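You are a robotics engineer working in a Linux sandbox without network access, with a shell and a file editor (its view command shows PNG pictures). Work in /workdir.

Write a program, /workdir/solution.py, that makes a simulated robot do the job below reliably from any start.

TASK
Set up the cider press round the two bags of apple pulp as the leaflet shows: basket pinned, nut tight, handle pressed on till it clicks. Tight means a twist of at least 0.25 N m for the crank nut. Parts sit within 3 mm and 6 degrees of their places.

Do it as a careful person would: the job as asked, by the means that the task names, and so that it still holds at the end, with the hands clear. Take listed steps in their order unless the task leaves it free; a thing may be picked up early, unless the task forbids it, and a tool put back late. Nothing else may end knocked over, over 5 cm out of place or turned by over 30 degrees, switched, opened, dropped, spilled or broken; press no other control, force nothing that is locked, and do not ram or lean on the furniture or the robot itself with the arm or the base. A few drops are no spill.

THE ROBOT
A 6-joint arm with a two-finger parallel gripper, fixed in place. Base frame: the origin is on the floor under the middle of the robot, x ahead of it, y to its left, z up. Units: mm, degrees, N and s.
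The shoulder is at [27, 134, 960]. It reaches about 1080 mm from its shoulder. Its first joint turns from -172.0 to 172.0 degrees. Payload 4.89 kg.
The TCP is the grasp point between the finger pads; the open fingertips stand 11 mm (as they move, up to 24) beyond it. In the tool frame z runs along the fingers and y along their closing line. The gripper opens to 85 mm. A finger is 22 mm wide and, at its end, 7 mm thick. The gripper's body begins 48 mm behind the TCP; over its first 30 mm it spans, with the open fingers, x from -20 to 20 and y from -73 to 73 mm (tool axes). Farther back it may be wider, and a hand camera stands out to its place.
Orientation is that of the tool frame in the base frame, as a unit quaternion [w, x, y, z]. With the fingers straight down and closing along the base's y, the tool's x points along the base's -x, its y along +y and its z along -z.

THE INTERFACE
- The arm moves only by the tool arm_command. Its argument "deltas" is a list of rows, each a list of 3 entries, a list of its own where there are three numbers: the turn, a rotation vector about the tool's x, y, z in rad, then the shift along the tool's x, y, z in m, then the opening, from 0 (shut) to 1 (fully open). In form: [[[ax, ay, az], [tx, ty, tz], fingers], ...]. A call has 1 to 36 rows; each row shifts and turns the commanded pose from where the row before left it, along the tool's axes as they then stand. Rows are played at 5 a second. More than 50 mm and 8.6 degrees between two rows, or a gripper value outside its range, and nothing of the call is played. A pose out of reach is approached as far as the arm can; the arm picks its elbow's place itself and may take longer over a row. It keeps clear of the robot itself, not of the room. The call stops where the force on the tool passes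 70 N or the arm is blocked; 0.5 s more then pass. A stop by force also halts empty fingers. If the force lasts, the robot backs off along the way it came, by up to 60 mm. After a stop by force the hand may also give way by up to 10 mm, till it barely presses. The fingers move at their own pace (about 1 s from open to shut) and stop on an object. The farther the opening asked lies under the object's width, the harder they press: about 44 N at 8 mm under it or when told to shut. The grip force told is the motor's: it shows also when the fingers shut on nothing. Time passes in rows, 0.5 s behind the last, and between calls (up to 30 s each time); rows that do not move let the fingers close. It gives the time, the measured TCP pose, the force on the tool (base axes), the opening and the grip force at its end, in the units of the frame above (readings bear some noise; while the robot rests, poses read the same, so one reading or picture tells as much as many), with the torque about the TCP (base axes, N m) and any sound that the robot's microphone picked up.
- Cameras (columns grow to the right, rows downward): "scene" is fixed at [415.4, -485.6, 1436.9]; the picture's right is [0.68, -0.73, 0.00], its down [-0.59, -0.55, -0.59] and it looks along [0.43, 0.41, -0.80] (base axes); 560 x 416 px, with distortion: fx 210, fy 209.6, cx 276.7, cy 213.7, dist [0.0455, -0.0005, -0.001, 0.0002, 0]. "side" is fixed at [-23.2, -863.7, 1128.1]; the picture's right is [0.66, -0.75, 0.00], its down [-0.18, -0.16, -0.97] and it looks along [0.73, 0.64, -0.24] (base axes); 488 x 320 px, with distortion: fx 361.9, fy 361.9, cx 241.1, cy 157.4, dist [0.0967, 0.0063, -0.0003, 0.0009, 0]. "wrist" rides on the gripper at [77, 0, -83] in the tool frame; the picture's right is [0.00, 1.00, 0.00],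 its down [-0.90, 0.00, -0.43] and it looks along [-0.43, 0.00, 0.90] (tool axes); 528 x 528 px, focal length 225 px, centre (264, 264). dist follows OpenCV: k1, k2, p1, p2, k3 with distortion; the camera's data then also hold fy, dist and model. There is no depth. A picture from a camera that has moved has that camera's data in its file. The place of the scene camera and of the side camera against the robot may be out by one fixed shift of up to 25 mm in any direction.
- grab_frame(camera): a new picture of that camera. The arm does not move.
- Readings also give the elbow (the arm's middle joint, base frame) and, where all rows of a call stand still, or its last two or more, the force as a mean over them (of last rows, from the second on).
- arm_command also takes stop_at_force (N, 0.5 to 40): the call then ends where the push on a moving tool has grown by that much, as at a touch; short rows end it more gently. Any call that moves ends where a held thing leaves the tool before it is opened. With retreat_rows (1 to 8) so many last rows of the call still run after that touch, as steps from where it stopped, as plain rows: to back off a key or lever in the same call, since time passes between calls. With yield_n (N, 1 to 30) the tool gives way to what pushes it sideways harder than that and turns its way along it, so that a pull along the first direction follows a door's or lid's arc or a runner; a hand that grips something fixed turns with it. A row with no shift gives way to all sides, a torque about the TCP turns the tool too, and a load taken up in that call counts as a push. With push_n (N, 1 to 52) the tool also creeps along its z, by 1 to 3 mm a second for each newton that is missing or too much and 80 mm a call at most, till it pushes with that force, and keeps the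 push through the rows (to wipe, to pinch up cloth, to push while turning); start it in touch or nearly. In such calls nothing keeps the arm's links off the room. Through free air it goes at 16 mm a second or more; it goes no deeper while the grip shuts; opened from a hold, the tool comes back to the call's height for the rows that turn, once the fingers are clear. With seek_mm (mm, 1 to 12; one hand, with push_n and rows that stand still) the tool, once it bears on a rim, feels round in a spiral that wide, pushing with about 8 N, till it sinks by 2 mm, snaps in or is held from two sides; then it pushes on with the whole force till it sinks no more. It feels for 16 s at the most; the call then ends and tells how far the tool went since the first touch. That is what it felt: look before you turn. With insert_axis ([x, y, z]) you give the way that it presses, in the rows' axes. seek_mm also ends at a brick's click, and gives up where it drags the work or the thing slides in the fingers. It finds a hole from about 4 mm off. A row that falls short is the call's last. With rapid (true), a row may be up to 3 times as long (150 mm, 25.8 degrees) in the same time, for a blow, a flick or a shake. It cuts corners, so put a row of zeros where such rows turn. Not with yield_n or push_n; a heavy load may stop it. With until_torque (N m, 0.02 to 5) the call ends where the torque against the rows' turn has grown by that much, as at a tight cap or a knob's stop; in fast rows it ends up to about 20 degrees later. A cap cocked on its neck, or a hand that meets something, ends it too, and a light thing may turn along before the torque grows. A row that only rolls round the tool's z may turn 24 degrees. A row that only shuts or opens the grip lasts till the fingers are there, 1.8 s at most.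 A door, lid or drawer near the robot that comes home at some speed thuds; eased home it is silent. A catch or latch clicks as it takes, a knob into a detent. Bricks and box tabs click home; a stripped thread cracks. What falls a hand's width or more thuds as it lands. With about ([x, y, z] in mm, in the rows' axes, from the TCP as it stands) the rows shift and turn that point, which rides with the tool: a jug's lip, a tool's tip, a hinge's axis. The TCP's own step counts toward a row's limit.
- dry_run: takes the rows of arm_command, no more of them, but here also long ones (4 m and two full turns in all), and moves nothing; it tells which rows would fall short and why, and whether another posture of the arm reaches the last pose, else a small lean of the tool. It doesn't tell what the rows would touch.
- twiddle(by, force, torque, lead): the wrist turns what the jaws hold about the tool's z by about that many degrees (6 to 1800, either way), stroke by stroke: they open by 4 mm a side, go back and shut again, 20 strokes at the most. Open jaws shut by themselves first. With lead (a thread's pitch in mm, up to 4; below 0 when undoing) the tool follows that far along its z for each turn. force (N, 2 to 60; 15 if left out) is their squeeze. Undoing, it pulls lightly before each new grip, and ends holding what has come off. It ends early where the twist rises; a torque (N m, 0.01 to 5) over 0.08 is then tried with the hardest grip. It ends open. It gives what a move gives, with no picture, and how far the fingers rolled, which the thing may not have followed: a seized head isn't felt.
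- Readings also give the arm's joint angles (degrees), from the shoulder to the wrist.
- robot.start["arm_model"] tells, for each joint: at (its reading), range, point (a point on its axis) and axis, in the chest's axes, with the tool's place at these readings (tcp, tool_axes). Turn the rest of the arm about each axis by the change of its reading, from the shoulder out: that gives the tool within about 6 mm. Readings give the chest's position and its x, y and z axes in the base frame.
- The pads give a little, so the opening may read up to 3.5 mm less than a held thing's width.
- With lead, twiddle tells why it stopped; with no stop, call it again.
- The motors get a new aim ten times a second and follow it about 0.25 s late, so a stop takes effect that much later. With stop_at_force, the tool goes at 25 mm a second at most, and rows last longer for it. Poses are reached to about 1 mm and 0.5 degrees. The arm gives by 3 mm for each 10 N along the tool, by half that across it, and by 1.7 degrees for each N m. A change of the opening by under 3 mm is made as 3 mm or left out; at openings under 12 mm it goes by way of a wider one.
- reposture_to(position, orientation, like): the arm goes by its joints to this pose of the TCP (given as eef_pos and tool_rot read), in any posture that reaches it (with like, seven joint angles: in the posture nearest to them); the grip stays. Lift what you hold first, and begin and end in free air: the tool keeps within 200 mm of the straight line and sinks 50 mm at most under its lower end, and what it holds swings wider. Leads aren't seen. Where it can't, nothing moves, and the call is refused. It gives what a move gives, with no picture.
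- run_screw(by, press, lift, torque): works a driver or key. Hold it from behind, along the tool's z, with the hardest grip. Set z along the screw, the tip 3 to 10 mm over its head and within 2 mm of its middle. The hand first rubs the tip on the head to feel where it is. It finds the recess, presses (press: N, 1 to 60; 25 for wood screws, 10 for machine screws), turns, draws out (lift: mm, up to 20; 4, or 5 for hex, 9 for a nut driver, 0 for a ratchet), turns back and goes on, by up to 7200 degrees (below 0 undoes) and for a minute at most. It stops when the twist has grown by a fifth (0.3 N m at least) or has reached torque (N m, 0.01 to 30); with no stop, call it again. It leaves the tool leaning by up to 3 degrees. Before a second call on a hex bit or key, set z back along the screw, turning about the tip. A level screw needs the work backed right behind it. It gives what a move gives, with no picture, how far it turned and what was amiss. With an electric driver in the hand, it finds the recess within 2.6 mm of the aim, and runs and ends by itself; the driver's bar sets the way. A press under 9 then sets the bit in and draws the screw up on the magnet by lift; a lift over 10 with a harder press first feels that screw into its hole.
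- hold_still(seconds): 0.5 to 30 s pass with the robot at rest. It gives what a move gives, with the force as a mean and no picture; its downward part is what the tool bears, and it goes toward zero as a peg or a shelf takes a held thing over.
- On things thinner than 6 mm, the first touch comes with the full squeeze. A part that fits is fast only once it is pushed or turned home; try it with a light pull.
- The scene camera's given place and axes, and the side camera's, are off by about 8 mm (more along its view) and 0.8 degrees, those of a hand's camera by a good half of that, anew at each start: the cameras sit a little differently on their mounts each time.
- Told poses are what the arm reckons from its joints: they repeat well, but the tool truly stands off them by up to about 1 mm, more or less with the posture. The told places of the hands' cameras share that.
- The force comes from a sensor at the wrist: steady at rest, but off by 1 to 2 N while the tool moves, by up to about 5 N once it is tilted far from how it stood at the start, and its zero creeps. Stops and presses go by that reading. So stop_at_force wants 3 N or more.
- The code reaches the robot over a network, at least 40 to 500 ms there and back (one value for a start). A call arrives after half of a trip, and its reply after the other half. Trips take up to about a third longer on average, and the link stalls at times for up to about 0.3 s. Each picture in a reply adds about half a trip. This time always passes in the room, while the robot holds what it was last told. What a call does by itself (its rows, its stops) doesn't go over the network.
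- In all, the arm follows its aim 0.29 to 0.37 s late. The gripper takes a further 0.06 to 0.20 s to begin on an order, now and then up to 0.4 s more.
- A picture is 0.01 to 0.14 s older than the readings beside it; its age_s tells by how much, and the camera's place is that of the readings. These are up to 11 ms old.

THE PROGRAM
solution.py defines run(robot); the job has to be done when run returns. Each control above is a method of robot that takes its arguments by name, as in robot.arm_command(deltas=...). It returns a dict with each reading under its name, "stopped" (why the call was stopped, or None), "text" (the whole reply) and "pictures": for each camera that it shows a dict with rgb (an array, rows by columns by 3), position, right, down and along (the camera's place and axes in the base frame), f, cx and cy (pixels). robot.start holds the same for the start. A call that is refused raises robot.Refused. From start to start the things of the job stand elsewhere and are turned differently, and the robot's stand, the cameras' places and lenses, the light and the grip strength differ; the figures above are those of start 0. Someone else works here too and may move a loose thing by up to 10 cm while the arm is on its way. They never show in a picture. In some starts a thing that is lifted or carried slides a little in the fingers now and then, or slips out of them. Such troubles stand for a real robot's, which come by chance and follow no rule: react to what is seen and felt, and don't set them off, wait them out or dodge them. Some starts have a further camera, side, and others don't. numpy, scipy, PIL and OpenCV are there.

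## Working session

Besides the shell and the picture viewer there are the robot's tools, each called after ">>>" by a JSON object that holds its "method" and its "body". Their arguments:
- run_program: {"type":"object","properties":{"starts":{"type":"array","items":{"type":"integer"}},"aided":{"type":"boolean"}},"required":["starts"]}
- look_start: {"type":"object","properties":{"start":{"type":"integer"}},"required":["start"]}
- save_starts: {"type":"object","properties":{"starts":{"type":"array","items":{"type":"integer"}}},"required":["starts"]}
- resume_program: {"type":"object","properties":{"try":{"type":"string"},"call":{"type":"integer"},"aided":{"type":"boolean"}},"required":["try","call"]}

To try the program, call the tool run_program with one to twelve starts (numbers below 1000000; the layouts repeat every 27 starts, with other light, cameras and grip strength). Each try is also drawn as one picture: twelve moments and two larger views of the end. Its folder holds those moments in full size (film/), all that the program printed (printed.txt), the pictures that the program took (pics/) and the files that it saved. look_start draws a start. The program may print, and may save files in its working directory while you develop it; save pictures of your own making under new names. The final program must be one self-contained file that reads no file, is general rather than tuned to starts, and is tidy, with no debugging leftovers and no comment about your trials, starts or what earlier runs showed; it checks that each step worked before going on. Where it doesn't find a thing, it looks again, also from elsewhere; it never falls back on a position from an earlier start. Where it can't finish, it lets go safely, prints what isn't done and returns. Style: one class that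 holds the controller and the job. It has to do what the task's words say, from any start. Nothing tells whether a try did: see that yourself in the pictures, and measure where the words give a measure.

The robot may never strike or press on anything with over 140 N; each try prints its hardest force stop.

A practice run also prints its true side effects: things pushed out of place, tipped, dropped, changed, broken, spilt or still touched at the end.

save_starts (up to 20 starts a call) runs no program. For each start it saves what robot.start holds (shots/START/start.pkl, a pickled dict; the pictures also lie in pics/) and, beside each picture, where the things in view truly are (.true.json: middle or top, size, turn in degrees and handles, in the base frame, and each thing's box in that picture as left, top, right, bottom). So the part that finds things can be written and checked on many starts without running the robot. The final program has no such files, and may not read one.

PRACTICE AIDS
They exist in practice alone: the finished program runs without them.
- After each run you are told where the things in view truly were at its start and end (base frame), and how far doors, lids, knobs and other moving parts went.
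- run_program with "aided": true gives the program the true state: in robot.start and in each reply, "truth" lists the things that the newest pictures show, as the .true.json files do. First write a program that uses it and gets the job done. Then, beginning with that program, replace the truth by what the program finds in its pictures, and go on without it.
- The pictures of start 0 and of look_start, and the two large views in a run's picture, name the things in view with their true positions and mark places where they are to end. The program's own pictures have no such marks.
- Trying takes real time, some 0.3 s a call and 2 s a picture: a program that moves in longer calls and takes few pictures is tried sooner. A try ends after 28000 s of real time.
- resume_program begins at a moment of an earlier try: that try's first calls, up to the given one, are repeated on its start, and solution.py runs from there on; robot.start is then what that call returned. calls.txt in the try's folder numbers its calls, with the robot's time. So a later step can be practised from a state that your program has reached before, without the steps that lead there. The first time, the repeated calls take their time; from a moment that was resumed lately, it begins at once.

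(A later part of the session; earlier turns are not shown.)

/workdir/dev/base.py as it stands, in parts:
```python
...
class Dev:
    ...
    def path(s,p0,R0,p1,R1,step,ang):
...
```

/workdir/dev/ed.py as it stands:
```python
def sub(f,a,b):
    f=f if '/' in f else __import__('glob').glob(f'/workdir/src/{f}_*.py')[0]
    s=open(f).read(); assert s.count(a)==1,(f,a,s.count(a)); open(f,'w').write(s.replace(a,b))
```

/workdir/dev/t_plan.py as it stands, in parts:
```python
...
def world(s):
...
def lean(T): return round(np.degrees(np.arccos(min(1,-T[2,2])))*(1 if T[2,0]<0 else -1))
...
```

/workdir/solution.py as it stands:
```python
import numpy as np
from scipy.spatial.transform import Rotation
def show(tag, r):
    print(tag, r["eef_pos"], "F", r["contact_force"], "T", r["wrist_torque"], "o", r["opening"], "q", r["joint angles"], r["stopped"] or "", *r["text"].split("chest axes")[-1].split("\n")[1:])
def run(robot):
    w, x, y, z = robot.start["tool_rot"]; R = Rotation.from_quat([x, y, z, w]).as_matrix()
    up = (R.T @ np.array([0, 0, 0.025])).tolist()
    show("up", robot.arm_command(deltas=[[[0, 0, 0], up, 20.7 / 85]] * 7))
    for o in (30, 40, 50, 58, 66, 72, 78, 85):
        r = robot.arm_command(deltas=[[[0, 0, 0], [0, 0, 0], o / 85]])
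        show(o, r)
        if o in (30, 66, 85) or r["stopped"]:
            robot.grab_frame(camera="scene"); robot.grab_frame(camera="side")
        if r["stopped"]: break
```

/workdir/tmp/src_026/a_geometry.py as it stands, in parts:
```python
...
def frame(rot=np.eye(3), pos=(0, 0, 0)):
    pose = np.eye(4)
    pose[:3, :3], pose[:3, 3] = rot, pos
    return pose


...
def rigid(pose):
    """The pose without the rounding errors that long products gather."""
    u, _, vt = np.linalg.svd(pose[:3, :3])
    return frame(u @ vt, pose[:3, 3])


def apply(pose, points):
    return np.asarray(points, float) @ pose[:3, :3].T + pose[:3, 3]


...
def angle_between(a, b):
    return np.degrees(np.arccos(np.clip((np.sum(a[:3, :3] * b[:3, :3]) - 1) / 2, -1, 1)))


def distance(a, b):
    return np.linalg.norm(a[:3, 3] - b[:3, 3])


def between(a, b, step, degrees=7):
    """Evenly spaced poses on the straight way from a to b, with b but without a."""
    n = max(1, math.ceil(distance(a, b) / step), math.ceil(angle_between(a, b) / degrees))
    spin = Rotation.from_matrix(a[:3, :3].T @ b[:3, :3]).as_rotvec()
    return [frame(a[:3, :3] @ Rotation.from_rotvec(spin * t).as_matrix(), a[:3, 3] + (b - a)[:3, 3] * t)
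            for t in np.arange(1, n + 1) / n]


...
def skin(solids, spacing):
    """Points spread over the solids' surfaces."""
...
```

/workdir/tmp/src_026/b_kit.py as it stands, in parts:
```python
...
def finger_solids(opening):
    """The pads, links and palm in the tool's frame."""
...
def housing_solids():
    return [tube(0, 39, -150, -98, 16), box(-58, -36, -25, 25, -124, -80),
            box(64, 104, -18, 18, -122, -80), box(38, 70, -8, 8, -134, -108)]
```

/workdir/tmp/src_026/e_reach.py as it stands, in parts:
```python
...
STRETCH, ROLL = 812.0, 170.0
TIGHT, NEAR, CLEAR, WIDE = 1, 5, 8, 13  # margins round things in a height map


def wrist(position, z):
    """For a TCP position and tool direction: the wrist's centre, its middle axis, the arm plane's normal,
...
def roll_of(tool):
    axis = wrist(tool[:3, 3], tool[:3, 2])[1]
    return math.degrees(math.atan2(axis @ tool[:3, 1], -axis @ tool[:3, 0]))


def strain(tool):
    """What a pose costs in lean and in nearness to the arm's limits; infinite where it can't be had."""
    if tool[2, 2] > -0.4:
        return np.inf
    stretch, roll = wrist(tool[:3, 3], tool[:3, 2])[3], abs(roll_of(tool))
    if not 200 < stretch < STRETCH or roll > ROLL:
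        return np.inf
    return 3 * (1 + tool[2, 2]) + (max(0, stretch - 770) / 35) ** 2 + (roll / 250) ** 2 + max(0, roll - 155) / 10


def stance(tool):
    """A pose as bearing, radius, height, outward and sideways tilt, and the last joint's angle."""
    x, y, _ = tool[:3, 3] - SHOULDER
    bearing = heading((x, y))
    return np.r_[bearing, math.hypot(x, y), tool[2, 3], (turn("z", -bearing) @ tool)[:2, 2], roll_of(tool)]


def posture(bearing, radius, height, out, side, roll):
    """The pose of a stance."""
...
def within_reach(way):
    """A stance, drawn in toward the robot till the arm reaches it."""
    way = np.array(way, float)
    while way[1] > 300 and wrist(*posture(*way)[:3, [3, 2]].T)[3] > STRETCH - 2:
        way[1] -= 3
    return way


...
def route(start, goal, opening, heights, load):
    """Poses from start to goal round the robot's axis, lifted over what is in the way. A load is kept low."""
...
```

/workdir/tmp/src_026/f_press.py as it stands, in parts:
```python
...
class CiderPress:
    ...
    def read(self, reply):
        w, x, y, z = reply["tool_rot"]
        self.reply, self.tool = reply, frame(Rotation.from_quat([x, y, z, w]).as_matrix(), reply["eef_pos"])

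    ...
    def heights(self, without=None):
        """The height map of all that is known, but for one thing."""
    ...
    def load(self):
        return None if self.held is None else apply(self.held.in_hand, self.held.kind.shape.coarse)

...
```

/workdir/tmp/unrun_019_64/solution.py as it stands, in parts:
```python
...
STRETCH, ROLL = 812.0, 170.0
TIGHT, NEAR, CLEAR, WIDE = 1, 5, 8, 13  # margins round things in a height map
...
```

```bash
cd /workdir && cp -r src tmp/src_before_self && (python3 dev/t_plan.py $(seq 0 2 26) > tmp/plan_old_a.txt 2>&1 & python3 dev/t_plan.py $(seq 1 2 26) > tmp/plan_old_b.txt 2>&1; wait); cat tmp/plan_old_?.txt | sort -n | sed -E 's/ grid.*red h:[^ ]*//; s/ plate.*nut:[^ ]*//' ; cat dev/lib.py | head -20
```

```text
0: pin:3.6(-50,40,+3) pin:4.2(-35,55,+6) board:0.4(-5,-5) board:0.1(5,5) block:1.8(0,0) block:3.2(35,35) S(35) handl:2.1(-35,50) 21s
1: pin:3.3(-60,30,+3) pin:3.6(-50,40,+3) board:0.1(-5,-5) board:0.1(5,5) block:1.7(10,10) block:1.8(0,0) handl:2.2(35,-50) 35s
2: pin:4.0(35,-55,+3) pin:4.3(25,-65,+6) board:0.1(-5,-5) board:0.1(5,5) block:1.7(0,0) block:1.8(0,0) handl:2.1(35,-50) 19s
3: pin:3.8(40,-50,+3) pin:4.3(-25,65,+3) board:0.1(-5,-5) board:0.1(5,5) block:1.9(0,0) S(40 w24 skew28) block:1.8(0,0) handl:2.2(-30,55) 42s
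4: pin:3.7(-50,40,+3) pin:5.0(25,-65,+3) board:0.1(-5,-5) board:0.0(5,5) block:1.7(0,0) block:1.8(0,0) S(-11 w38) handl:2.1(-35,50) 29s
5: pin:3.8(40,-50,+6) pin:4.9(25,-65,+3) board:0.3(5,5) board:0.1(5,5) block:1.7(0,0) block:1.7(0,0) handl:2.2(35,-50) 26s
6: pin:3.5(-50,40,+3) pin:3.7(40,-50,+6) board:0.0(-5,-5) board:0.1(5,5) block:1.8(0,0) block:1.9(10,10) handl:2.1(-35,50) 17s
7: pin:3.2(-60,30,+3) pin:FAIL board:0.2(5,5) board:0.2(-5,-5) block:1.9(0,0) block:4.9(25,25) handl:2.3(35,-50) 28s
8: pin:3.7(40,-50,+3) pin:5.1(25,-65,+3) board:0.7(5,5) board:1.4(30,30) block:1.8(5,5) S(-25 w24 skew14) block:1.8(0,0) handl:2.1(-35,50) 46s
9: pin:3.7(-50,40,+3) pin:6.0(-25,65,+3) board:0.3(-5,-5) board:0.1(5,5) block:1.8(0,0) block:1.8(0,0) handl:2.4(-25,60) 23s
10: pin:3.7(40,-50,+3) pin:3.7(40,-50,+6) board:0.4(-5,-5) board:0.0(5,5) block:1.7(0,0) S(35 w24 skew40) block:1.7(0,0) handl:2.2(35,-50) 34s
11: pin:3.5(-50,40,+3) pin:3.9(-45,45,+3) board:0.1(-5,-5) board:0.0(5,5) block:1.7(10,10) block:1.8(0,0) handl:2.2(35,-50) 29s
12: pin:3.7(40,-50,+6) pin:3.8(40,-50,+6) board:0.2(-5,-5) board:0.0(5,5) block:1.7(0,0) block:1.7(0,0) handl:2.1(-35,50) 27s
13: pin:3.8(40,-50,+6) S(25) pin:3.6(-50,40,+3) board:0.0(-5,-5) board:0.1(5,5) block:1.8(0,0) S(40 w24 skew28) block:1.7(0,0) handl:2.1(-35,50) 44s
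14: pin:3.7(40,-50,+6) pin:3.5(-45,45,+3) board:0.1(5,5) board:0.1(-5,-5) block:1.7(0,0) block:3.9(40,40) handl:2.3(-25,60) 27s
15: pin:3.4(-60,30,+3) pin:3.7(40,-50,+6) board:0.1(-5,-5) board:0.0(5,5) block:1.8(0,0) block:2.0(15,15) handl:2.1(-35,50) 27s
16: pin:3.9(-35,55,+3) S(-10 w15 skew14) pin:3.7(40,-50,+6) board:0.4(-5,-5) board:0.1(5,5) block:1.7(10,10) block:1.7(0,0) handl:2.6(-20,65) 41s
17: pin:3.5(-60,30,+3) pin:3.7(40,-50,+6) board:0.0(-5,-5) board:0.0(5,5) block:1.7(0,0) block:1.7(0,0) handl:2.2(-35,50) 28s
18: pin:3.4(-60,30,+3) pin:3.5(-60,30,+3) board:0.1(-5,-5) board:0.0(5,5) block:1.8(0,0) block:1.8(0,0) handl:2.1(-35,50) 34s
19: pin:3.5(-50,40,+3) pin:3.9(40,-50,+3) board:1.4(15,15) board:0.2(10,10) block:1.7(0,0) block:5.6(45,45) handl:2.2(-35,50) 33s
20: pin:3.8(35,-55,+3) pin:4.4(-35,55,+6) board:0.1(-5,-5) board:0.1(5,5) block:1.7(0,0) block:1.8(0,0) handl:2.4(-25,60) 19s
21: pin:3.5(-45,45,+3) pin:3.7(40,-50,+6) board:0.5(-5,-5) board:0.0(5,5) block:1.8(0,0) block:1.8(0,0) handl:2.1(-35,50) 29s
22: pin:3.7(-50,40,+3) pin:3.7(40,-50,+6) board:0.2(-5,-5) board:0.1(5,5) block:1.7(10,10) block:1.8(0,0) S(0) handl:2.1(-35,50) 35s
23: pin:3.7(-45,45,+3) pin:FAIL board:0.1(-5,-5) board:0.1(5,5) block:1.7(0,0) block:1.8(0,0) handl:2.2(-35,50) 23s
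24: pin:3.8(40,-50,+3) pin:3.7(40,-50,+6) board:0.1(-5,-5) board:0.1(5,5) block:1.7(0,0) block:1.8(0,0) handl:2.1(-35,50) 31s
25: pin:3.6(-45,45,+3) pin:4.7(25,-65,+3) board:0.2(-5,-5) board:0.1(5,5) block:1.7(0,0) block:3.1(25,25) handl:3.1(-35,50) 31s
26: pin:3.7(40,-50,+6) pin:3.9(-40,50,+3) board:0.1(-5,-5) board:0.1(5,5) block:1.7(0,0) block:3.6(35,35) handl:2.4(-25,60) 17s
import glob,pickle,sys,time
exec(''.join(open(f).read() for f in sorted(glob.glob('/workdir/src/[a-y]_*.py'))))
np.set_printoptions(precision=2,suppress=True,linewidth=170)
import os
KIT=make_kit(); SH={k:v.shape for k,v in KIT.items()}
make_kit=lambda:KIT
NAMES={'press pan':'pan','drain grid':'grid','apple pulp bag':'bag','black basket half':'black half','red basket half':'red half','basket pin':'pin','pressing board':'board','press block':'block','thrust plate':'plate','crank nut':'nut','crank handle':'handle','leaflet':'leaflet'}
def truth_pose(t):
    k=NAMES[t['name']]; m=SH[k].middle.copy()
    if k=='pan': m[2]=85.5
    if k=='leaflet': return shift(*t['centre'][:2],735)@turn('z',t['yaw']+90)@shift(-19,0,0)
    return shift(*t['centre'])@turn('z',t['yaw'])@(turn('y',t['tilt']) if t['tilt']>30 else np.eye(4))@shift(*-m)
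def overlay(pic,items,crop=None,size=400):
    pts=[pixels(pic,apply(pic.view@P,S.points[visible_edges(pic,S,P,[x for x in items if x[1] is not P])])) for S,P in items]
    if crop is None: c=np.array([264,230.]); h=264
    else:
        uv=pts[crop] if len(pts[crop]) else np.array([[164,164],[364,364.]]); c=(uv.min(0)+uv.max(0))/2; h=max(35,(uv.max(0)-uv.min(0)).max()/2+12)
    k=size/2/h; M=np.array([[k,0,size/2-k*c[0]],[0,k,size/2-k*c[1]]])
    im=cv2.warpAffine(pic.soft[:,:,::-1],M,(size,size),flags=cv2.INTER_CUBIC); im=(255*np.clip(im/230,0,1)**.75).astype(np.uint8)
    for j,uv in enumerate(pts):
```

```bash
cd /workdir && diff -r src tmp/src_before_self && echo same; wc -l solution.py
```

```text
same
14 solution.py
```

```bash
cd /workdir && cat > tmp/e1.py <<'E'
exec(open('dev/ed.py').read())
sub('e','''def strain(tool):
    """What a pose costs in lean and in nearness to the arm's limits; infinite where it can't be had."""
    if tool[2, 2] > -0.4:
        return np.inf
    stretch, roll = wrist(tool[:3, 3], tool[:3, 2])[3], abs(roll_of(tool))
    if not 200 < stretch < STRETCH or roll > ROLL:
        return np.inf
''','''def wrist_room(tool):
    """The room that the open fingers and the camera leave to the arm's own wrist, toward which they may lean."""
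    centre, axis, normal, _ = wrist(tool[:3, 3], tool[:3, 2])
    if tool[:3, 2] @ normal > -0.4:
        return np.inf
    return min(np.linalg.norm(np.cross(apply(tool, points) - centre + 100 * axis, normal), axis=1).min() - least
               for points, least in HAND_OUTLINE)


def strain(tool):
    """What a pose costs in lean and in nearness to the arm's limits; infinite where it can't be had."""
    if tool[2, 2] > -0.4:
        return np.inf
    stretch, roll = wrist(tool[:3, 3], tool[:3, 2])[3], abs(roll_of(tool))
    if not 200 < stretch < STRETCH or roll > ROLL or wrist_room(tool) < 6:
        return np.inf
''')
sub('e','''TIGHT, NEAR, CLEAR, WIDE = 1, 5, 8, 13  # margins round things in a height map
''','''TIGHT, NEAR, CLEAR, WIDE = 1, 5, 8, 13  # margins round things in a height map
# Points of the open fingers and of the housing, and how far they have to stay from the first wrist joint's axis.
HAND_OUTLINE = [(skin(finger_solids(85), 15), 72), (skin(housing_solids(), 15), 38)]
''')
sub('e','''    """A stance, drawn in toward the robot till the arm reaches it."""
    way = np.array(way, float)
''','''    """A stance, righted till the hand clears the wrist and drawn in toward the robot till the arm reaches it."""
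    way = np.array(way, float)
    while wrist_room(posture(*way)) < 0:
        way[4] += 0.01
''')
E
python3 tmp/e1.py; (python3 dev/t_plan.py $(seq 0 2 26) > tmp/plan_new_a.txt 2>&1 & python3 dev/t_plan.py $(seq 1 2 26) > tmp/plan_new_b.txt 2>&1; wait); diff <(cat tmp/plan_old_?.txt | sort -n | sed -E 's/ [0-9]+s$//') <(cat tmp/plan_new_?.txt | sort -n | sed -E 's/ [0-9]+s$//'); cat tmp/plan_new_?.txt | awk '{print $NF}' | tr '\n' ' '
```

```text
9c9
< 8: grid:2.5(-25,-25) bag:0.6(-10,-10) bag:2.3(-10,-10,+14) black:1.0(0,0) red h:0.9(0,0) pin:3.7(40,-50,+3) pin:5.1(25,-65,+3) board:0.7(5,5) board:1.4(30,30) block:1.8(5,5) S(-25 w24 skew14) block:1.8(0,0) plate:0.3(0,0) nut:0.4(0,0) handl:2.1(-35,50)
---
> 8: grid:2.5(-25,-25) bag:0.6(-10,-10) bag:2.3(-10,-10,+14) black:1.0(0,0) red h:0.9(0,0) pin:3.8(40,-50,+6) pin:5.1(25,-65,+3) board:0.7(5,5) board:1.4(30,30) block:1.8(5,5) S(-25 w24 skew14) block:1.8(0,0) plate:0.3(0,0) nut:0.4(0,0) handl:2.1(-35,50)
13,14c13,14
< 12: grid:2.5(-30,-30,+3) bag:0.7(-10,-10) bag:2.6(-10,-10,+14) black:2.0(30,30) red h:1.0(0,0) pin:3.7(40,-50,+6) pin:3.8(40,-50,+6) board:0.2(-5,-5) board:0.0(5,5) block:1.7(0,0) block:1.7(0,0) plate:0.3(0,0) S(15 w8) nut:0.4(0,0) handl:2.1(-35,50)
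< 13: grid:2.6(-30,-30,+3) bag:0.7(-10,-10) bag:2.4(-10,-10,+14) black:1.0(0,0) red h:1.0(0,0) pin:3.8(40,-50,+6) S(25) pin:3.6(-50,40,+3) board:0.0(-5,-5) board:0.1(5,5) block:1.8(0,0) S(40 w24 skew28) block:1.7(0,0) plate:0.3(5,5) nut:2.0(0,0) handl:2.1(-35,50)
---
> 12: grid:2.5(-30,-30,+3) bag:0.7(-10,-10) bag:2.6(-10,-10,+14) black:2.0(30,30) red h:1.0(0,0) pin:3.8(40,-50,+6) pin:3.8(40,-50,+6) board:0.2(-5,-5) board:0.0(5,5) block:1.7(0,0) block:1.7(0,0) plate:0.3(0,0) S(15 w8) nut:0.4(0,0) handl:2.1(-35,50)
> 13: grid:2.6(-30,-30,+3) bag:0.7(-10,-10) bag:2.4(-10,-10,+14) black:1.0(0,0) red h:1.0(0,0) pin:3.8(-50,40,+3) S(25) pin:3.6(-50,40,+3) board:0.0(-5,-5) board:0.1(5,5) block:1.8(0,0) S(40 w24 skew28) block:1.7(0,0) plate:0.3(5,5) nut:2.0(0,0) handl:2.1(-35,50)
18c18
< 17: grid:2.7(-30,-30,+3) bag:0.7(-10,-10) bag:2.4(-10,-10,+14) black:1.3(5,5) red h:1.0(0,0) pin:3.5(-60,30,+3) pin:3.7(40,-50,+6) board:0.0(-5,-5) board:0.0(5,5) block:1.7(0,0) block:1.7(0,0) plate:0.3(0,0) S(35) nut:0.4(0,0) handl:2.2(-35,50)
---
> 17: grid:2.7(-30,-30,+3) bag:0.7(-10,-10) bag:2.4(-10,-10,+14) black:1.3(5,5) red h:1.0(0,0) pin:3.7(-45,45,+3) pin:3.7(40,-50,+6) board:0.0(-5,-5) board:0.0(5,5) block:1.7(0,0) block:1.7(0,0) plate:0.3(0,0) S(35) nut:0.4(0,0) handl:2.2(-35,50)
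25c25
< 24: grid:2.5(-25,-25) bag:0.7(-10,-10) bag:2.3(-10,-10,+14) black:1.0(0,0) red h:0.9(0,0) pin:3.8(40,-50,+3) pin:3.7(40,-50,+6) board:0.1(-5,-5) board:0.1(5,5) block:1.7(0,0) block:1.8(0,0) plate:0.3(0,0) S(15) nut:0.4(0,0) handl:2.1(-35,50)
---
> 24: grid:2.5(-25,-25) bag:0.7(-10,-10) bag:2.3(-10,-10,+14) black:1.0(0,0) red h:0.9(0,0) pin:3.8(40,-50,+6) pin:3.7(40,-50,+6) board:0.1(-5,-5) board:0.1(5,5) block:1.7(0,0) block:1.8(0,0) plate:0.3(0,0) S(15) nut:0.4(0,0) handl:2.1(-35,50)
27c27
< 26: grid:2.5(-25,-25) bag:0.6(-10,-10) bag:2.6(15,15,+14) black:0.9(0,0) red h:1.1(0,0) pin:3.7(40,-50,+6) pin:3.9(-40,50,+3) board:0.1(-5,-5) board:0.1(5,5) block:1.7(0,0) block:3.6(35,35) plate:0.3(0,0) nut:0.4(0,0) handl:2.4(-25,60)
---
> 26: grid:2.5(-25,-25) bag:0.6(-10,-10) bag:2.6(15,15,+14) black:0.9(0,0) red h:1.1(0,0) pin:3.8(40,-50,+6) pin:3.9(-40,50,+3) board:0.1(-5,-5) board:0.1(5,5) block:1.7(0,0) block:3.6(35,35) plate:0.3(0,0) nut:0.4(0,0) handl:2.4(-25,60)
19s 19s 33s 19s 52s 36s 28s 30s 44s 36s 21s 39s 34s 18s 32s 48s 29s 31s 24s 31s 48s 29s 31s 35s 33s 25s 34s 
```

```bash
cd /workdir && cat > tmp/t2.py <<'E'
import sys; sys.argv=['x']
exec(open('/workdir/dev/t_plan.py').read())
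c=world('14'); H=c.heights(); rng=np.random.default_rng(1)
T=frame(np.array([[0,1,0],[0.42,0,-0.907],[-0.907,0,-0.42]]),(783.5,-134.4,892)); T=rigid(T); print('failing',wrist_room(T),strain(T))
def rnd():
    while True:
        lean=rng.uniform(30,66); a=np.radians(rng.uniform(-130,-50))
        p=posture(rng.uniform(-30,30),rng.uniform(500,850),rng.uniform(900,960),np.sin(np.radians(lean))*np.cos(a),np.sin(np.radians(lean))*np.sin(a),rng.uniform(-170,170))
        if np.isfinite(strain(p)): return p
worst=[];t0=time.time()
for k in range(300):
    a,b=rnd(),rnd(); w=[a]+route(a,b,85,H,None)
    dense=[q for u,v in zip(w,w[1:]) for q in between(u,v,10,2)]
    worst.append((min(wrist_room(p) for p in dense),max(distance(u,v) for u,v in zip(w,w[1:])),max(angle_between(u,v) for u,v in zip(w,w[1:])),len(w),min(wrist_room(posture(*s)) for s in np.linspace(stance(a),stance(b),40))))
worst=np.array(worst); print(worst.min(0),worst.max(0),np.mean(worst[:,4]<0),(time.time()-t0)/300)
rows=pickle.load(open('/workdir/tmp/poses.pkl','rb'))
sys.path.insert(0,'dev')
def seg(p,a,b):
    t=np.clip((p-a)@(b-a)/((b-a)@(b-a)),0,1); return np.linalg.norm(p-a-t[:,None]*(b-a),axis=1)
g=[]
for r in rows[::3]:
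    cc,ax,n,_=wrist(r[3][:3,3],r[3][:3,2]); fore=cc-100*ax-127*n
    g.append([seg(apply(r[3],pts),fore+0.15*(np.array(r[7])-fore),np.array(r[7])).min() for pts,_ in HAND_OUTLINE]+[r[2][4]])
g=np.array(g); print('forearm gaps',g.min(0))
E
python3 tmp/t2.py > tmp/a.txt 2>&1 &
python3 dev/t_plan.py 018_start58 021_start85 025_start119 024_start112 021_start76 018_start50 025_start120 019_start65 2>&1 | sed -E 's/ grid.*red h:[^ ]*//'; wait; cat tmp/a.txt
```

```text
018_start58: pin:4.1(40,-50,+6) S(5) pin:3.5(-50,40,+3) board:0.1(-5,-5) board:0.0(5,5) block:1.7(0,0) block:1.8(0,0) plate:0.3(0,0) S(30) nut:0.4(0,0) S(-16 w22) handl:2.1(-35,50) 47s
021_start85: pin:4.1(40,-50,+6) S(5) pin:3.4(-60,30,+3) board:0.1(-5,-5) board:0.0(5,5) block:1.7(0,0) block:1.8(0,0) plate:0.3(0,0) S(30) nut:0.4(0,0) S(-16 w22) handl:2.1(-35,50) 47s
025_start119: pin:3.7(40,-50,+3) pin:3.9(40,-50,+6) board:0.1(-5,-5) board:0.0(5,5) block:1.7(0,0) block:1.8(0,0) plate:0.3(0,0) S(20) nut:0.4(0,0) handl:2.1(-35,50) 37s
024_start112: pin:4.1(40,-50,+6) S(5) pin:3.4(-60,30,+3) board:0.1(-5,-5) board:0.0(5,5) block:1.7(0,0) block:1.8(0,0) plate:0.3(0,0) S(30) nut:0.4(0,0) S(-60 w38) handl:2.2(35,-50) 49s
021_start76: pin:3.8(-50,40,+3) pin:4.2(25,-65,+3) board:0.2(-5,-5) board:0.1(5,5) block:1.7(0,0) block:1.8(0,0) plate:0.3(0,0) S(20) nut:0.4(0,0) handl:3.2(30,-55) 43s
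018_start50: pin:5.1(-25,65,+3) pin:5.3(-25,65,+3) board:0.1(-5,-5) board:0.1(5,5) block:1.7(0,0) block:1.8(0,0) plate:0.3(0,0) nut:0.4(0,0) handl:2.2(-35,50) 36s
025_start120: pin:4.1(40,-50,+6) S(5) pin:3.4(-60,30,+3) board:0.2(-5,-5) board:0.0(5,5) block:1.7(10,10) block:1.7(-10,-10) plate:0.3(0,0) S(15 w8) nut:0.4(0,0) handl:2.3(35,-50) 49s
019_start65: pin:3.7(40,-50,+3) pin:3.9(40,-50,+3) board:0.1(-5,-5) board:0.0(5,5) block:1.7(0,0) block:1.8(0,0) plate:0.3(0,0) S(20) nut:0.4(0,0) handl:2.1(-35,50) 40s
failing -23.46842175439985 inf
[ -2.44   2.86   1.54   4.   -23.27] [56.86 40.    8.   56.   56.86] 0.06 0.04092889944712321
forearm gaps [92.25 70.61 40.  ]
```

```bash
cd /workdir && python3 dev/final.py && cp solution.py tmp/final_030.py && rm -rf tmp/src_030 && cp -r src tmp/src_030 && wc -l solution.py && cat dev/judge.py && tail -3 dev/ends.txt
```

```text
unused globals set()
longest lines [120, 120, 120, 120, 120, 119, 119, 119, 119, 119, 119, 119] lines 1997 over120 0
1997 solution.py
"""Offsets from their places, from pasted true end positions: one line a start,
'start | pan x y z yaw | grid | bag | bag | black | red | pin | pin | board | board | block | block | plate | nut | handle'."""
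import sys, numpy as np
names = "grid bag bag black red pin pin board board block block plate nut handle".split()
Z = dict(grid=782, bag=805, black=806, red=806, pin=823, board=846, block=857, plate=879, nut=904, handle=927)
for line in sys.stdin:
    if not line.strip(): continue
    s, pan, *rest = [np.array(p.split(), float) for p in line.split("|")]
    th = np.radians(pan[3]); R = np.array([[np.cos(th), -np.sin(th)], [np.sin(th), np.cos(th)]])
    o = pan[:2] + R @ (0, 12.8); out = []
    for n, p in zip(names, rest):
        q = R.T @ (p[:2] - o); yaw = p[3] - pan[3]; a = 0
        if n in ("bag", "board", "black", "red"):
            sgn = {"black": 1, "red": -1}.get(n, np.sign(q[1])); want = (0, sgn * {"bag": 29.2, "board": 30}.get(n, 30.8))
            a = (yaw - (0 if sgn > 0 else 180) + 180) % 360 - 180
        elif n in ("pin", "block"):
            want = (np.sign(q[0]) * (82.2 if n == "pin" else 28), 0); a = 0 if n == "pin" else (yaw + 90) % 180 - 90
        elif n in ("nut", "handle"):
            c = np.radians(rest[12][3] - pan[3]); want = (6.4 if n == "nut" else 48) * np.array([np.cos(c), np.sin(c)])
        else: want = (0, 0)
        out.append((np.hypot(np.linalg.norm(q - want), p[2] - Z[n]), abs(a), n))
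    w = sorted(out, reverse=True)
    print(int(s[0]), "worst", ", ".join("%s %.1f" % (n, d) for d, _, n in w[:3]), "| angle %.0f" % max(a for _, a, _ in out), "OK" if w[0][0] < 3 and max(a for _, a, _ in out) < 6 else "CHECK")
118|415 -556 820 -135|425 -565 782 -87|444 -586 805 -135|403 -544 805 46|447 -587 806 -135|403 -543 806 45|483 -506 823 -36|368 -624 823 150|403 -544 846 45|445 -586 846 -135|444 -545 857 -135|404 -585 857 45|425 -565 879 -138|430 -563 904 23|467 -547 927 122
119|446 -562 820 -138|455 -572 782 -142|473 -593 805 -138|435 -549 805 42|475 -594 806 -138|434 -548 806 41|516 -516 823 -63|393 -625 823 130|474 -594 846 -138|434 -549 846 42|475 -552 857 41|433 -590 857 -139|454 -571 879 -13|461 -571 904 5|501 -567 927 106
120|789 157 820 -89|803 158 782 -41|773 157 805 91|831 157 805 -89|833 158 806 -89|772 157 806 90|801 240 823 -4|803 75 823 -170|832 158 846 -89|773 157 846 90|800 185 857 -89|802 129 857 91|802 157 879 -117|801 164 904 101|793 204 927 -63
```

>>> {"method": "run_program", "body": {"starts": [122,149,128,129,130,131]}}

```text
start 122: the program ran to its end; ended at 1033 s after 488 calls; force stops 0; side effects: none; picture: runs/030_start122/film.png
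truly, at the start (base frame, mm): press pan middle [775.0, -239.0, 820.0], turned 76.0 degrees; drain grid middle [827.0, -501.0, 746.0], turned 80.0 degrees; apple pulp bag middle [656.0, -28.0, 761.0], turned -69.0 degrees; apple pulp bag middle [590.0, -671.0, 761.0], turned -10.0 degrees; black basket half middle [940.0, 76.0, 770.0], turned -104.0 degrees; red basket half middle [561.0, -227.0, 770.0], turned -75.0 degrees; basket pin middle [780.0, 10.0, 743.0], turned -67.0 degrees; basket pin middle [582.0, 216.0, 743.0], turned 165.0 degrees; pressing board middle [590.0, -472.0, 750.0], turned -84.0 degrees; pressing board middle [700.0, -535.0, 750.0], turned 107.0 degrees; press block middle [527.0, -481.0, 747.0], turned 3.0 degrees; press block middle [853.0, -647.0, 747.0], turned 92.0 degrees; thrust plate middle [662.0, 235.0, 745.0], turned -170.0 degrees; crank nut middle [724.0, -687.0, 750.0], turned 101.0 degrees; crank handle middle [805.0, -66.0, 746.0], turned 0.0 degrees
truly, at the end (base frame, mm): press pan middle [775.0, -239.0, 820.0], turned 76.0 degrees; drain grid middle [763.0, -237.0, 782.0], turned 95.0 degrees; apple pulp bag middle [735.0, -229.0, 805.0], turned 76.0 degrees; apple pulp bag middle [791.0, -242.0, 805.0], turned -104.0 degrees; black basket half middle [733.0, -228.0, 806.0], turned 76.0 degrees; red basket half middle [793.0, -243.0, 806.0], turned -104.0 degrees; basket pin middle [743.0, -315.0, 823.0], turned 175.0 degrees; basket pin middle [784.0, -156.0, 823.0], turned -14.0 degrees; pressing board middle [791.0, -243.0, 846.0], turned -104.0 degrees; pressing board middle [733.0, -229.0, 846.0], turned 76.0 degrees; press block middle [755.0, -263.0, 857.0], turned 77.0 degrees; press block middle [767.0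, -209.0, 857.0], turned 76.0 degrees; thrust plate middle [762.0, -236.0, 879.0], turned 148.0 degrees; crank nut middle [756.0, -237.0, 904.0], turned -171.0 degrees; crank handle middle [716.0, -243.0, 927.0], turned -99.0 degrees
The crank nut is tightened to 0.43 N m.
Looking again for: handle.
The press is set up: basket pinned, nut tight, handle clicked on.

start 149: the program ran to its end; ended at 918 s after 455 calls; force stops 0; side effects: none; picture: runs/030_start149/film.png
truly, at the start (base frame, mm): press pan middle [775.0, -239.0, 820.0], turned 76.0 degrees; drain grid middle [827.0, -501.0, 746.0], turned 80.0 degrees; apple pulp bag middle [656.0, -28.0, 761.0], turned -69.0 degrees; apple pulp bag middle [590.0, -671.0, 761.0], turned -10.0 degrees; black basket half middle [940.0, 76.0, 770.0], turned -104.0 degrees; red basket half middle [561.0, -227.0, 770.0], turned -75.0 degrees; basket pin middle [780.0, 10.0, 743.0], turned -67.0 degrees; basket pin middle [582.0, 216.0, 743.0], turned 165.0 degrees; pressing board middle [590.0, -472.0, 750.0], turned -84.0 degrees; pressing board middle [700.0, -535.0, 750.0], turned 107.0 degrees; press block middle [527.0, -481.0, 747.0], turned 3.0 degrees; press block middle [853.0, -647.0, 747.0], turned 92.0 degrees; thrust plate middle [662.0, 235.0, 745.0], turned -170.0 degrees; crank nut middle [724.0, -687.0, 750.0], turned 101.0 degrees; crank handle middle [805.0, -66.0, 746.0], turned 0.0 degrees
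truly, at the end (base frame, mm): press pan middle [775.0, -239.0, 820.0], turned 76.0 degrees; drain grid middle [762.0, -236.0, 782.0], turned 96.0 degrees; apple pulp bag middle [735.0, -229.0, 805.0], turned 76.0 degrees; apple pulp bag middle [792.0, -243.0, 805.0], turned -103.0 degrees; black basket half middle [733.0, -228.0, 806.0], turned 75.0 degrees; red basket half middle [792.0, -244.0, 806.0], turned -104.0 degrees; basket pin middle [742.0, -315.0, 823.0], turned 165.0 degrees; basket pin middle [783.0, -157.0, 823.0], turned -7.0 degrees; pressing board middle [792.0, -242.0, 846.0], turned -104.0 degrees; pressing board middle [734.0, -229.0, 846.0], turned 76.0 degrees; press block middle [754.0, -263.0, 857.0], turned 76.0 degrees; press block middle [767.0, -209.0, 857.0], turned 75.0 degrees; thrust plate middle [763.0, -235.0, 879.0], turned 143.0 degrees; crank nut middle [756.0, -237.0, 904.0], turned -171.0 degrees; crank handle middle [716.0, -243.0, 927.0], turned -85.0 degrees
Looking again for: bag.
The crank nut is tightened to 0.51 N m.
The press is set up: basket pinned, nut tight, handle clicked on.

start 128: the program ran to its end; ended at 947 s after 429 calls; force stops 0; side effects: none; picture: runs/030_start128/film.png
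truly, at the start (base frame, mm): press pan middle [675.0, -54.0, 820.0], turned -87.0 degrees; drain grid middle [760.0, -232.0, 746.0], turned -90.0 degrees; apple pulp bag middle [675.0, 170.0, 761.0], turned 89.0 degrees; apple pulp bag middle [526.0, -393.0, 761.0], turned -61.0 degrees; black basket half middle [782.0, 178.0, 770.0], turned -82.0 degrees; red basket half middle [514.0, 177.0, 770.0], turned 3.0 degrees; basket pin middle [494.0, -36.0, 743.0], turned -52.0 degrees; basket pin middle [536.0, 38.0, 743.0], turned -168.0 degrees; pressing board middle [528.0, -236.0, 750.0], turned -177.0 degrees; pressing board middle [635.0, -245.0, 750.0], turned 92.0 degrees; press block middle [801.0, -409.0, 747.0], turned 76.0 degrees; press block middle [682.0, -465.0, 747.0], turned 167.0 degrees; thrust plate middle [793.0, 375.0, 745.0], turned -78.0 degrees; crank nut middle [798.0, -485.0, 750.0], turned -160.0 degrees; crank handle middle [779.0, -334.0, 746.0], turned 22.0 degrees
truly, at the end (base frame, mm): press pan middle [675.0, -54.0, 820.0], turned -87.0 degrees; drain grid middle [688.0, -53.0, 782.0], turned -74.0 degrees; apple pulp bag middle [659.0, -55.0, 805.0], turned 95.0 degrees; apple pulp bag middle [716.0, -54.0, 805.0], turned -87.0 degrees; black basket half middle [719.0, -52.0, 806.0], turned -88.0 degrees; red basket half middle [657.0, -55.0, 806.0], turned 92.0 degrees; basket pin middle [691.0, -135.0, 823.0], turned -163.0 degrees; basket pin middle [684.0, 29.0, 823.0], turned 2.0 degrees; pressing board middle [718.0, -52.0, 846.0], turned -87.0 degrees; pressing board middle [658.0, -55.0, 846.0], turned 93.0 degrees; press block middle [686.0, -26.0, 857.0], turned 93.0 degrees; press block middle [689.0, -82.0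, 857.0], turned -87.0 degrees; thrust plate middle [688.0, -54.0, 879.0], turned -106.0 degrees; crank nut middle [683.0, -58.0, 904.0], turned -133.0 degrees; crank handle middle [656.0, -88.0, 927.0], turned -26.0 degrees
The crank nut is tightened to 0.47 N m.
The press is set up: basket pinned, nut tight, handle clicked on.

start 129: the program ran to its end; ended at 1088 s after 533 calls; force stops 0; side effects: none; picture: runs/030_start129/film.png
truly, at the start (base frame, mm): press pan middle [583.0, 521.0, 820.0], turned -44.0 degrees; drain grid middle [791.0, 461.0, 746.0], turned -44.0 degrees; apple pulp bag middle [555.0, 742.0, 761.0], turned -50.0 degrees; apple pulp bag middle [780.0, 143.0, 761.0], turned -49.0 degrees; black basket half middle [391.0, 870.0, 770.0], turned 170.0 degrees; red basket half middle [423.0, 639.0, 770.0], turned 48.0 degrees; basket pin middle [307.0, 536.0, 743.0], turned -167.0 degrees; basket pin middle [176.0, 710.0, 743.0], turned -23.0 degrees; pressing board middle [643.0, 286.0, 750.0], turned 128.0 degrees; pressing board middle [733.0, 370.0, 750.0], turned 137.0 degrees; press block middle [868.0, 193.0, 747.0], turned -13.0 degrees; press block middle [803.0, 259.0, 747.0], turned -178.0 degrees; thrust plate middle [216.0, 785.0, 745.0], turned 132.0 degrees; crank nut middle [904.0, 397.0, 750.0], turned 25.0 degrees; crank handle middle [467.0, 375.0, 746.0], turned -26.0 degrees
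truly, at the end (base frame, mm): press pan middle [583.0, 521.0, 820.0], turned -44.0 degrees; drain grid middle [593.0, 530.0, 782.0], turned 3.0 degrees; apple pulp bag middle [572.0, 509.0, 805.0], turned 136.0 degrees; apple pulp bag middle [612.0, 551.0, 805.0], turned -44.0 degrees; black basket half middle [614.0, 553.0, 806.0], turned -43.0 degrees; red basket half middle [571.0, 507.0, 806.0], turned 137.0 degrees; basket pin middle [533.0, 587.0, 823.0], turned 47.0 degrees; basket pin middle [653.0, 474.0, 823.0], turned -141.0 degrees; pressing board middle [571.0, 508.0, 846.0], turned 137.0 degrees; pressing board middle [613.0, 551.0, 846.0], turned -44.0 degrees; press block middle [571.0, 549.0, 857.0], turned -44.0 degrees; press block middle [612.0, 511.0, 857.0], turned 136.0 degrees; thrust plate middle [592.0, 531.0, 879.0], turned 90.0 degrees; crank nut middle [591.0, 537.0, 904.0], turned 101.0 degrees; crank handle middle [583.0, 576.0, 927.0], turned -131.0 degrees
The crank nut is tightened to 0.45 N m.
The press is set up: basket pinned, nut tight, handle clicked on.

start 130: the program ran to its end; ended at 794 s after 454 calls; force stops 0; side effects: none; picture: runs/030_start130/film.png
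truly, at the start (base frame, mm): press pan middle [687.0, -200.0, 820.0], turned -90.0 degrees; drain grid middle [798.0, -406.0, 746.0], turned -95.0 degrees; apple pulp bag middle [685.0, -19.0, 761.0], turned -90.0 degrees; apple pulp bag middle [534.0, -582.0, 761.0], turned 68.0 degrees; black basket half middle [811.0, 44.0, 770.0], turned -100.0 degrees; red basket half middle [556.0, 16.0, 770.0], turned 89.0 degrees; basket pin middle [751.0, 182.0, 743.0], turned -154.0 degrees; basket pin middle [508.0, 248.0, 743.0], turned -119.0 degrees; pressing board middle [527.0, -381.0, 750.0], turned -48.0 degrees; pressing board middle [651.0, -372.0, 750.0], turned 104.0 degrees; press block middle [697.0, -599.0, 747.0], turned -75.0 degrees; press block middle [634.0, -496.0, 747.0], turned 27.0 degrees; thrust plate middle [615.0, 223.0, 745.0], turned -94.0 degrees; crank nut middle [800.0, -592.0, 750.0], turned 100.0 degrees; crank handle middle [855.0, -140.0, 746.0], turned -45.0 degrees
truly, at the end (base frame, mm): press pan middle [687.0, -200.0, 820.0], turned -90.0 degrees; drain grid middle [701.0, -200.0, 782.0], turned -18.0 degrees; apple pulp bag middle [728.0, -200.0, 805.0], turned -90.0 degrees; apple pulp bag middle [670.0, -200.0, 805.0], turned 91.0 degrees; black basket half middle [730.0, -199.0, 806.0], turned -90.0 degrees; red basket half middle [668.0, -199.0, 806.0], turned 90.0 degrees; basket pin middle [699.0, -282.0, 823.0], turned 180.0 degrees; basket pin middle [699.0, -117.0, 823.0], turned 1.0 degrees; pressing board middle [730.0, -201.0, 846.0], turned -90.0 degrees; pressing board middle [670.0, -200.0, 846.0], turned 90.0 degrees; press block middle [699.0, -228.0, 857.0], turned -90.0 degrees; press block middle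 [700.0, -172.0, 857.0], turned 90.0 degrees; thrust plate middle [700.0, -200.0, 879.0], turned -139.0 degrees; crank nut middle [695.0, -205.0, 904.0], turned -138.0 degrees; crank handle middle [665.0, -231.0, 927.0], turned -76.0 degrees
The crank nut is tightened to 0.45 N m.
The press is set up: basket pinned, nut tight, handle clicked on.

start 131: the program ran to its end; ended at 821 s after 446 calls; force stops 0; side effects: none; picture: runs/030_start131/film.png
truly, at the start (base frame, mm): press pan middle [663.0, -97.0, 820.0], turned -135.0 degrees; drain grid middle [596.0, -315.0, 746.0], turned -145.0 degrees; apple pulp bag middle [561.0, 56.0, 761.0], turned -44.0 degrees; apple pulp bag middle [259.0, -355.0, 761.0], turned 24.0 degrees; black basket half middle [1029.0, 104.0, 770.0], turned -27.0 degrees; red basket half middle [728.0, 164.0, 770.0], turned -53.0 degrees; basket pin middle [875.0, 67.0, 743.0], turned 138.0 degrees; basket pin middle [692.0, 74.0, 743.0], turned 33.0 degrees; pressing board middle [399.0, -133.0, 750.0], turned -164.0 degrees; pressing board middle [497.0, -210.0, 750.0], turned 71.0 degrees; press block middle [780.0, -214.0, 747.0], turned -179.0 degrees; press block middle [365.0, -295.0, 747.0], turned -170.0 degrees; thrust plate middle [892.0, 288.0, 745.0], turned 120.0 degrees; crank nut middle [454.0, -414.0, 750.0], turned 107.0 degrees; crank handle middle [622.0, 105.0, 746.0], turned -100.0 degrees; leaflet middle [886.0, -342.0, 868.0], turned -131.0 degrees
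truly, at the end (base frame, mm): press pan middle [663.0, -97.0, 820.0], turned -135.0 degrees; drain grid middle [672.0, -105.0, 782.0], turned -101.0 degrees; apple pulp bag middle [651.0, -85.0, 805.0], turned 46.0 degrees; apple pulp bag middle [693.0, -126.0, 805.0], turned -135.0 degrees; black basket half middle [693.0, -127.0, 806.0], turned -135.0 degrees; red basket half middle [650.0, -84.0, 806.0], turned 45.0 degrees; basket pin middle [730.0, -47.0, 823.0], turned -20.0 degrees; basket pin middle [614.0, -164.0, 823.0], turned 134.0 degrees; pressing board middle [692.0, -127.0, 846.0], turned -135.0 degrees; pressing board middle [650.0, -84.0, 846.0], turned 45.0 degrees; press block middle [651.0, -125.0, 857.0], turned -135.0 degrees; press block middle [692.0, -86.0, 857.0], turned -134.0 degrees; thrust plate middle [673.0, -106.0, 879.0], turned 91.0 degrees; crank nut middle [668.0, -111.0, 904.0], turned -124.0 degrees; crank handle middle [646.0, -145.0, 927.0], turned 147.0 degrees
The crank nut is tightened to 0.46 N m.
The press is set up: basket pinned, nut tight, handle clicked on.
```

```bash
cd /workdir && cat > tmp/new.txt <<'E'
122|775 -239 820 76|763 -237 782 95|735 -229 805 76|791 -242 805 -104|733 -228 806 76|793 -243 806 -104|743 -315 823 175|784 -156 823 -14|791 -243 846 -104|733 -229 846 76|755 -263 857 77|767 -209 857 76|762 -236 879 148|756 -237 904 -171|716 -243 927 -99
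149|775 -239 820 76|762 -236 782 96|735 -229 805 76|792 -243 805 -103|733 -228 806 75|792 -244 806 -104|742 -315 823 165|783 -157 823 -7|792 -242 846 -104|734 -229 846 76|754 -263 857 76|767 -209 857 75|763 -235 879 143|756 -237 904 -171|716 -243 927 -85
128|675 -54 820 -87|688 -53 782 -74|659 -55 805 95|716 -54 805 -87|719 -52 806 -88|657 -55 806 92|691 -135 823 -163|684 29 823 2|718 -52 846 -87|658 -55 846 93|686 -26 857 93|689 -82 857 -87|688 -54 879 -106|683 -58 904 -133|656 -88 927 -26
129|583 521 820 -44|593 530 782 3|572 509 805 136|612 551 805 -44|614 553 806 -43|571 507 806 137|533 587 823 47|653 474 823 -141|571 508 846 137|613 551 846 -44|571 549 857 -44|612 511 857 136|592 531 879 90|591 537 904 101|583 576 927 -131
130|687 -200 820 -90|701 -200 782 -18|728 -200 805 -90|670 -200 805 91|730 -199 806 -90|668 -199 806 90|699 -282 823 180|699 -117 823 1|730 -201 846 -90|670 -200 846 90|699 -228 857 -90|700 -172 857 90|700 -200 879 -139|695 -205 904 -138|665 -231 927 -76
131|663 -97 820 -135|672 -105 782 -101|651 -85 805 46|693 -126 805 -135|693 -127 806 -135|650 -84 806 45|730 -47 823 -20|614 -164 823 134|692 -127 846 -135|650 -84 846 45|651 -125 857 -135|692 -86 857 -134|673 -106 879 91|668 -111 904 -124|646 -145 927 147
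E
python3 dev/judge.py < tmp/new.txt; cat tmp/new.txt >> dev/ends.txt
```

```text
122 worst block 2.4, pin 1.5, grid 1.2 | angle 1 OK
149 worst block 2.4, block 1.8, board 1.2 | angle 1 OK
128 worst bag 2.4, pin 1.2, handle 1.0 | angle 2 OK
129 worst pin 2.2, handle 1.4, red 1.2 | angle 1 OK
130 worst handle 1.4, red 1.4, grid 1.2 | angle 1 OK
131 worst block 1.5, board 1.3, board 1.2 | angle 1 OK
```

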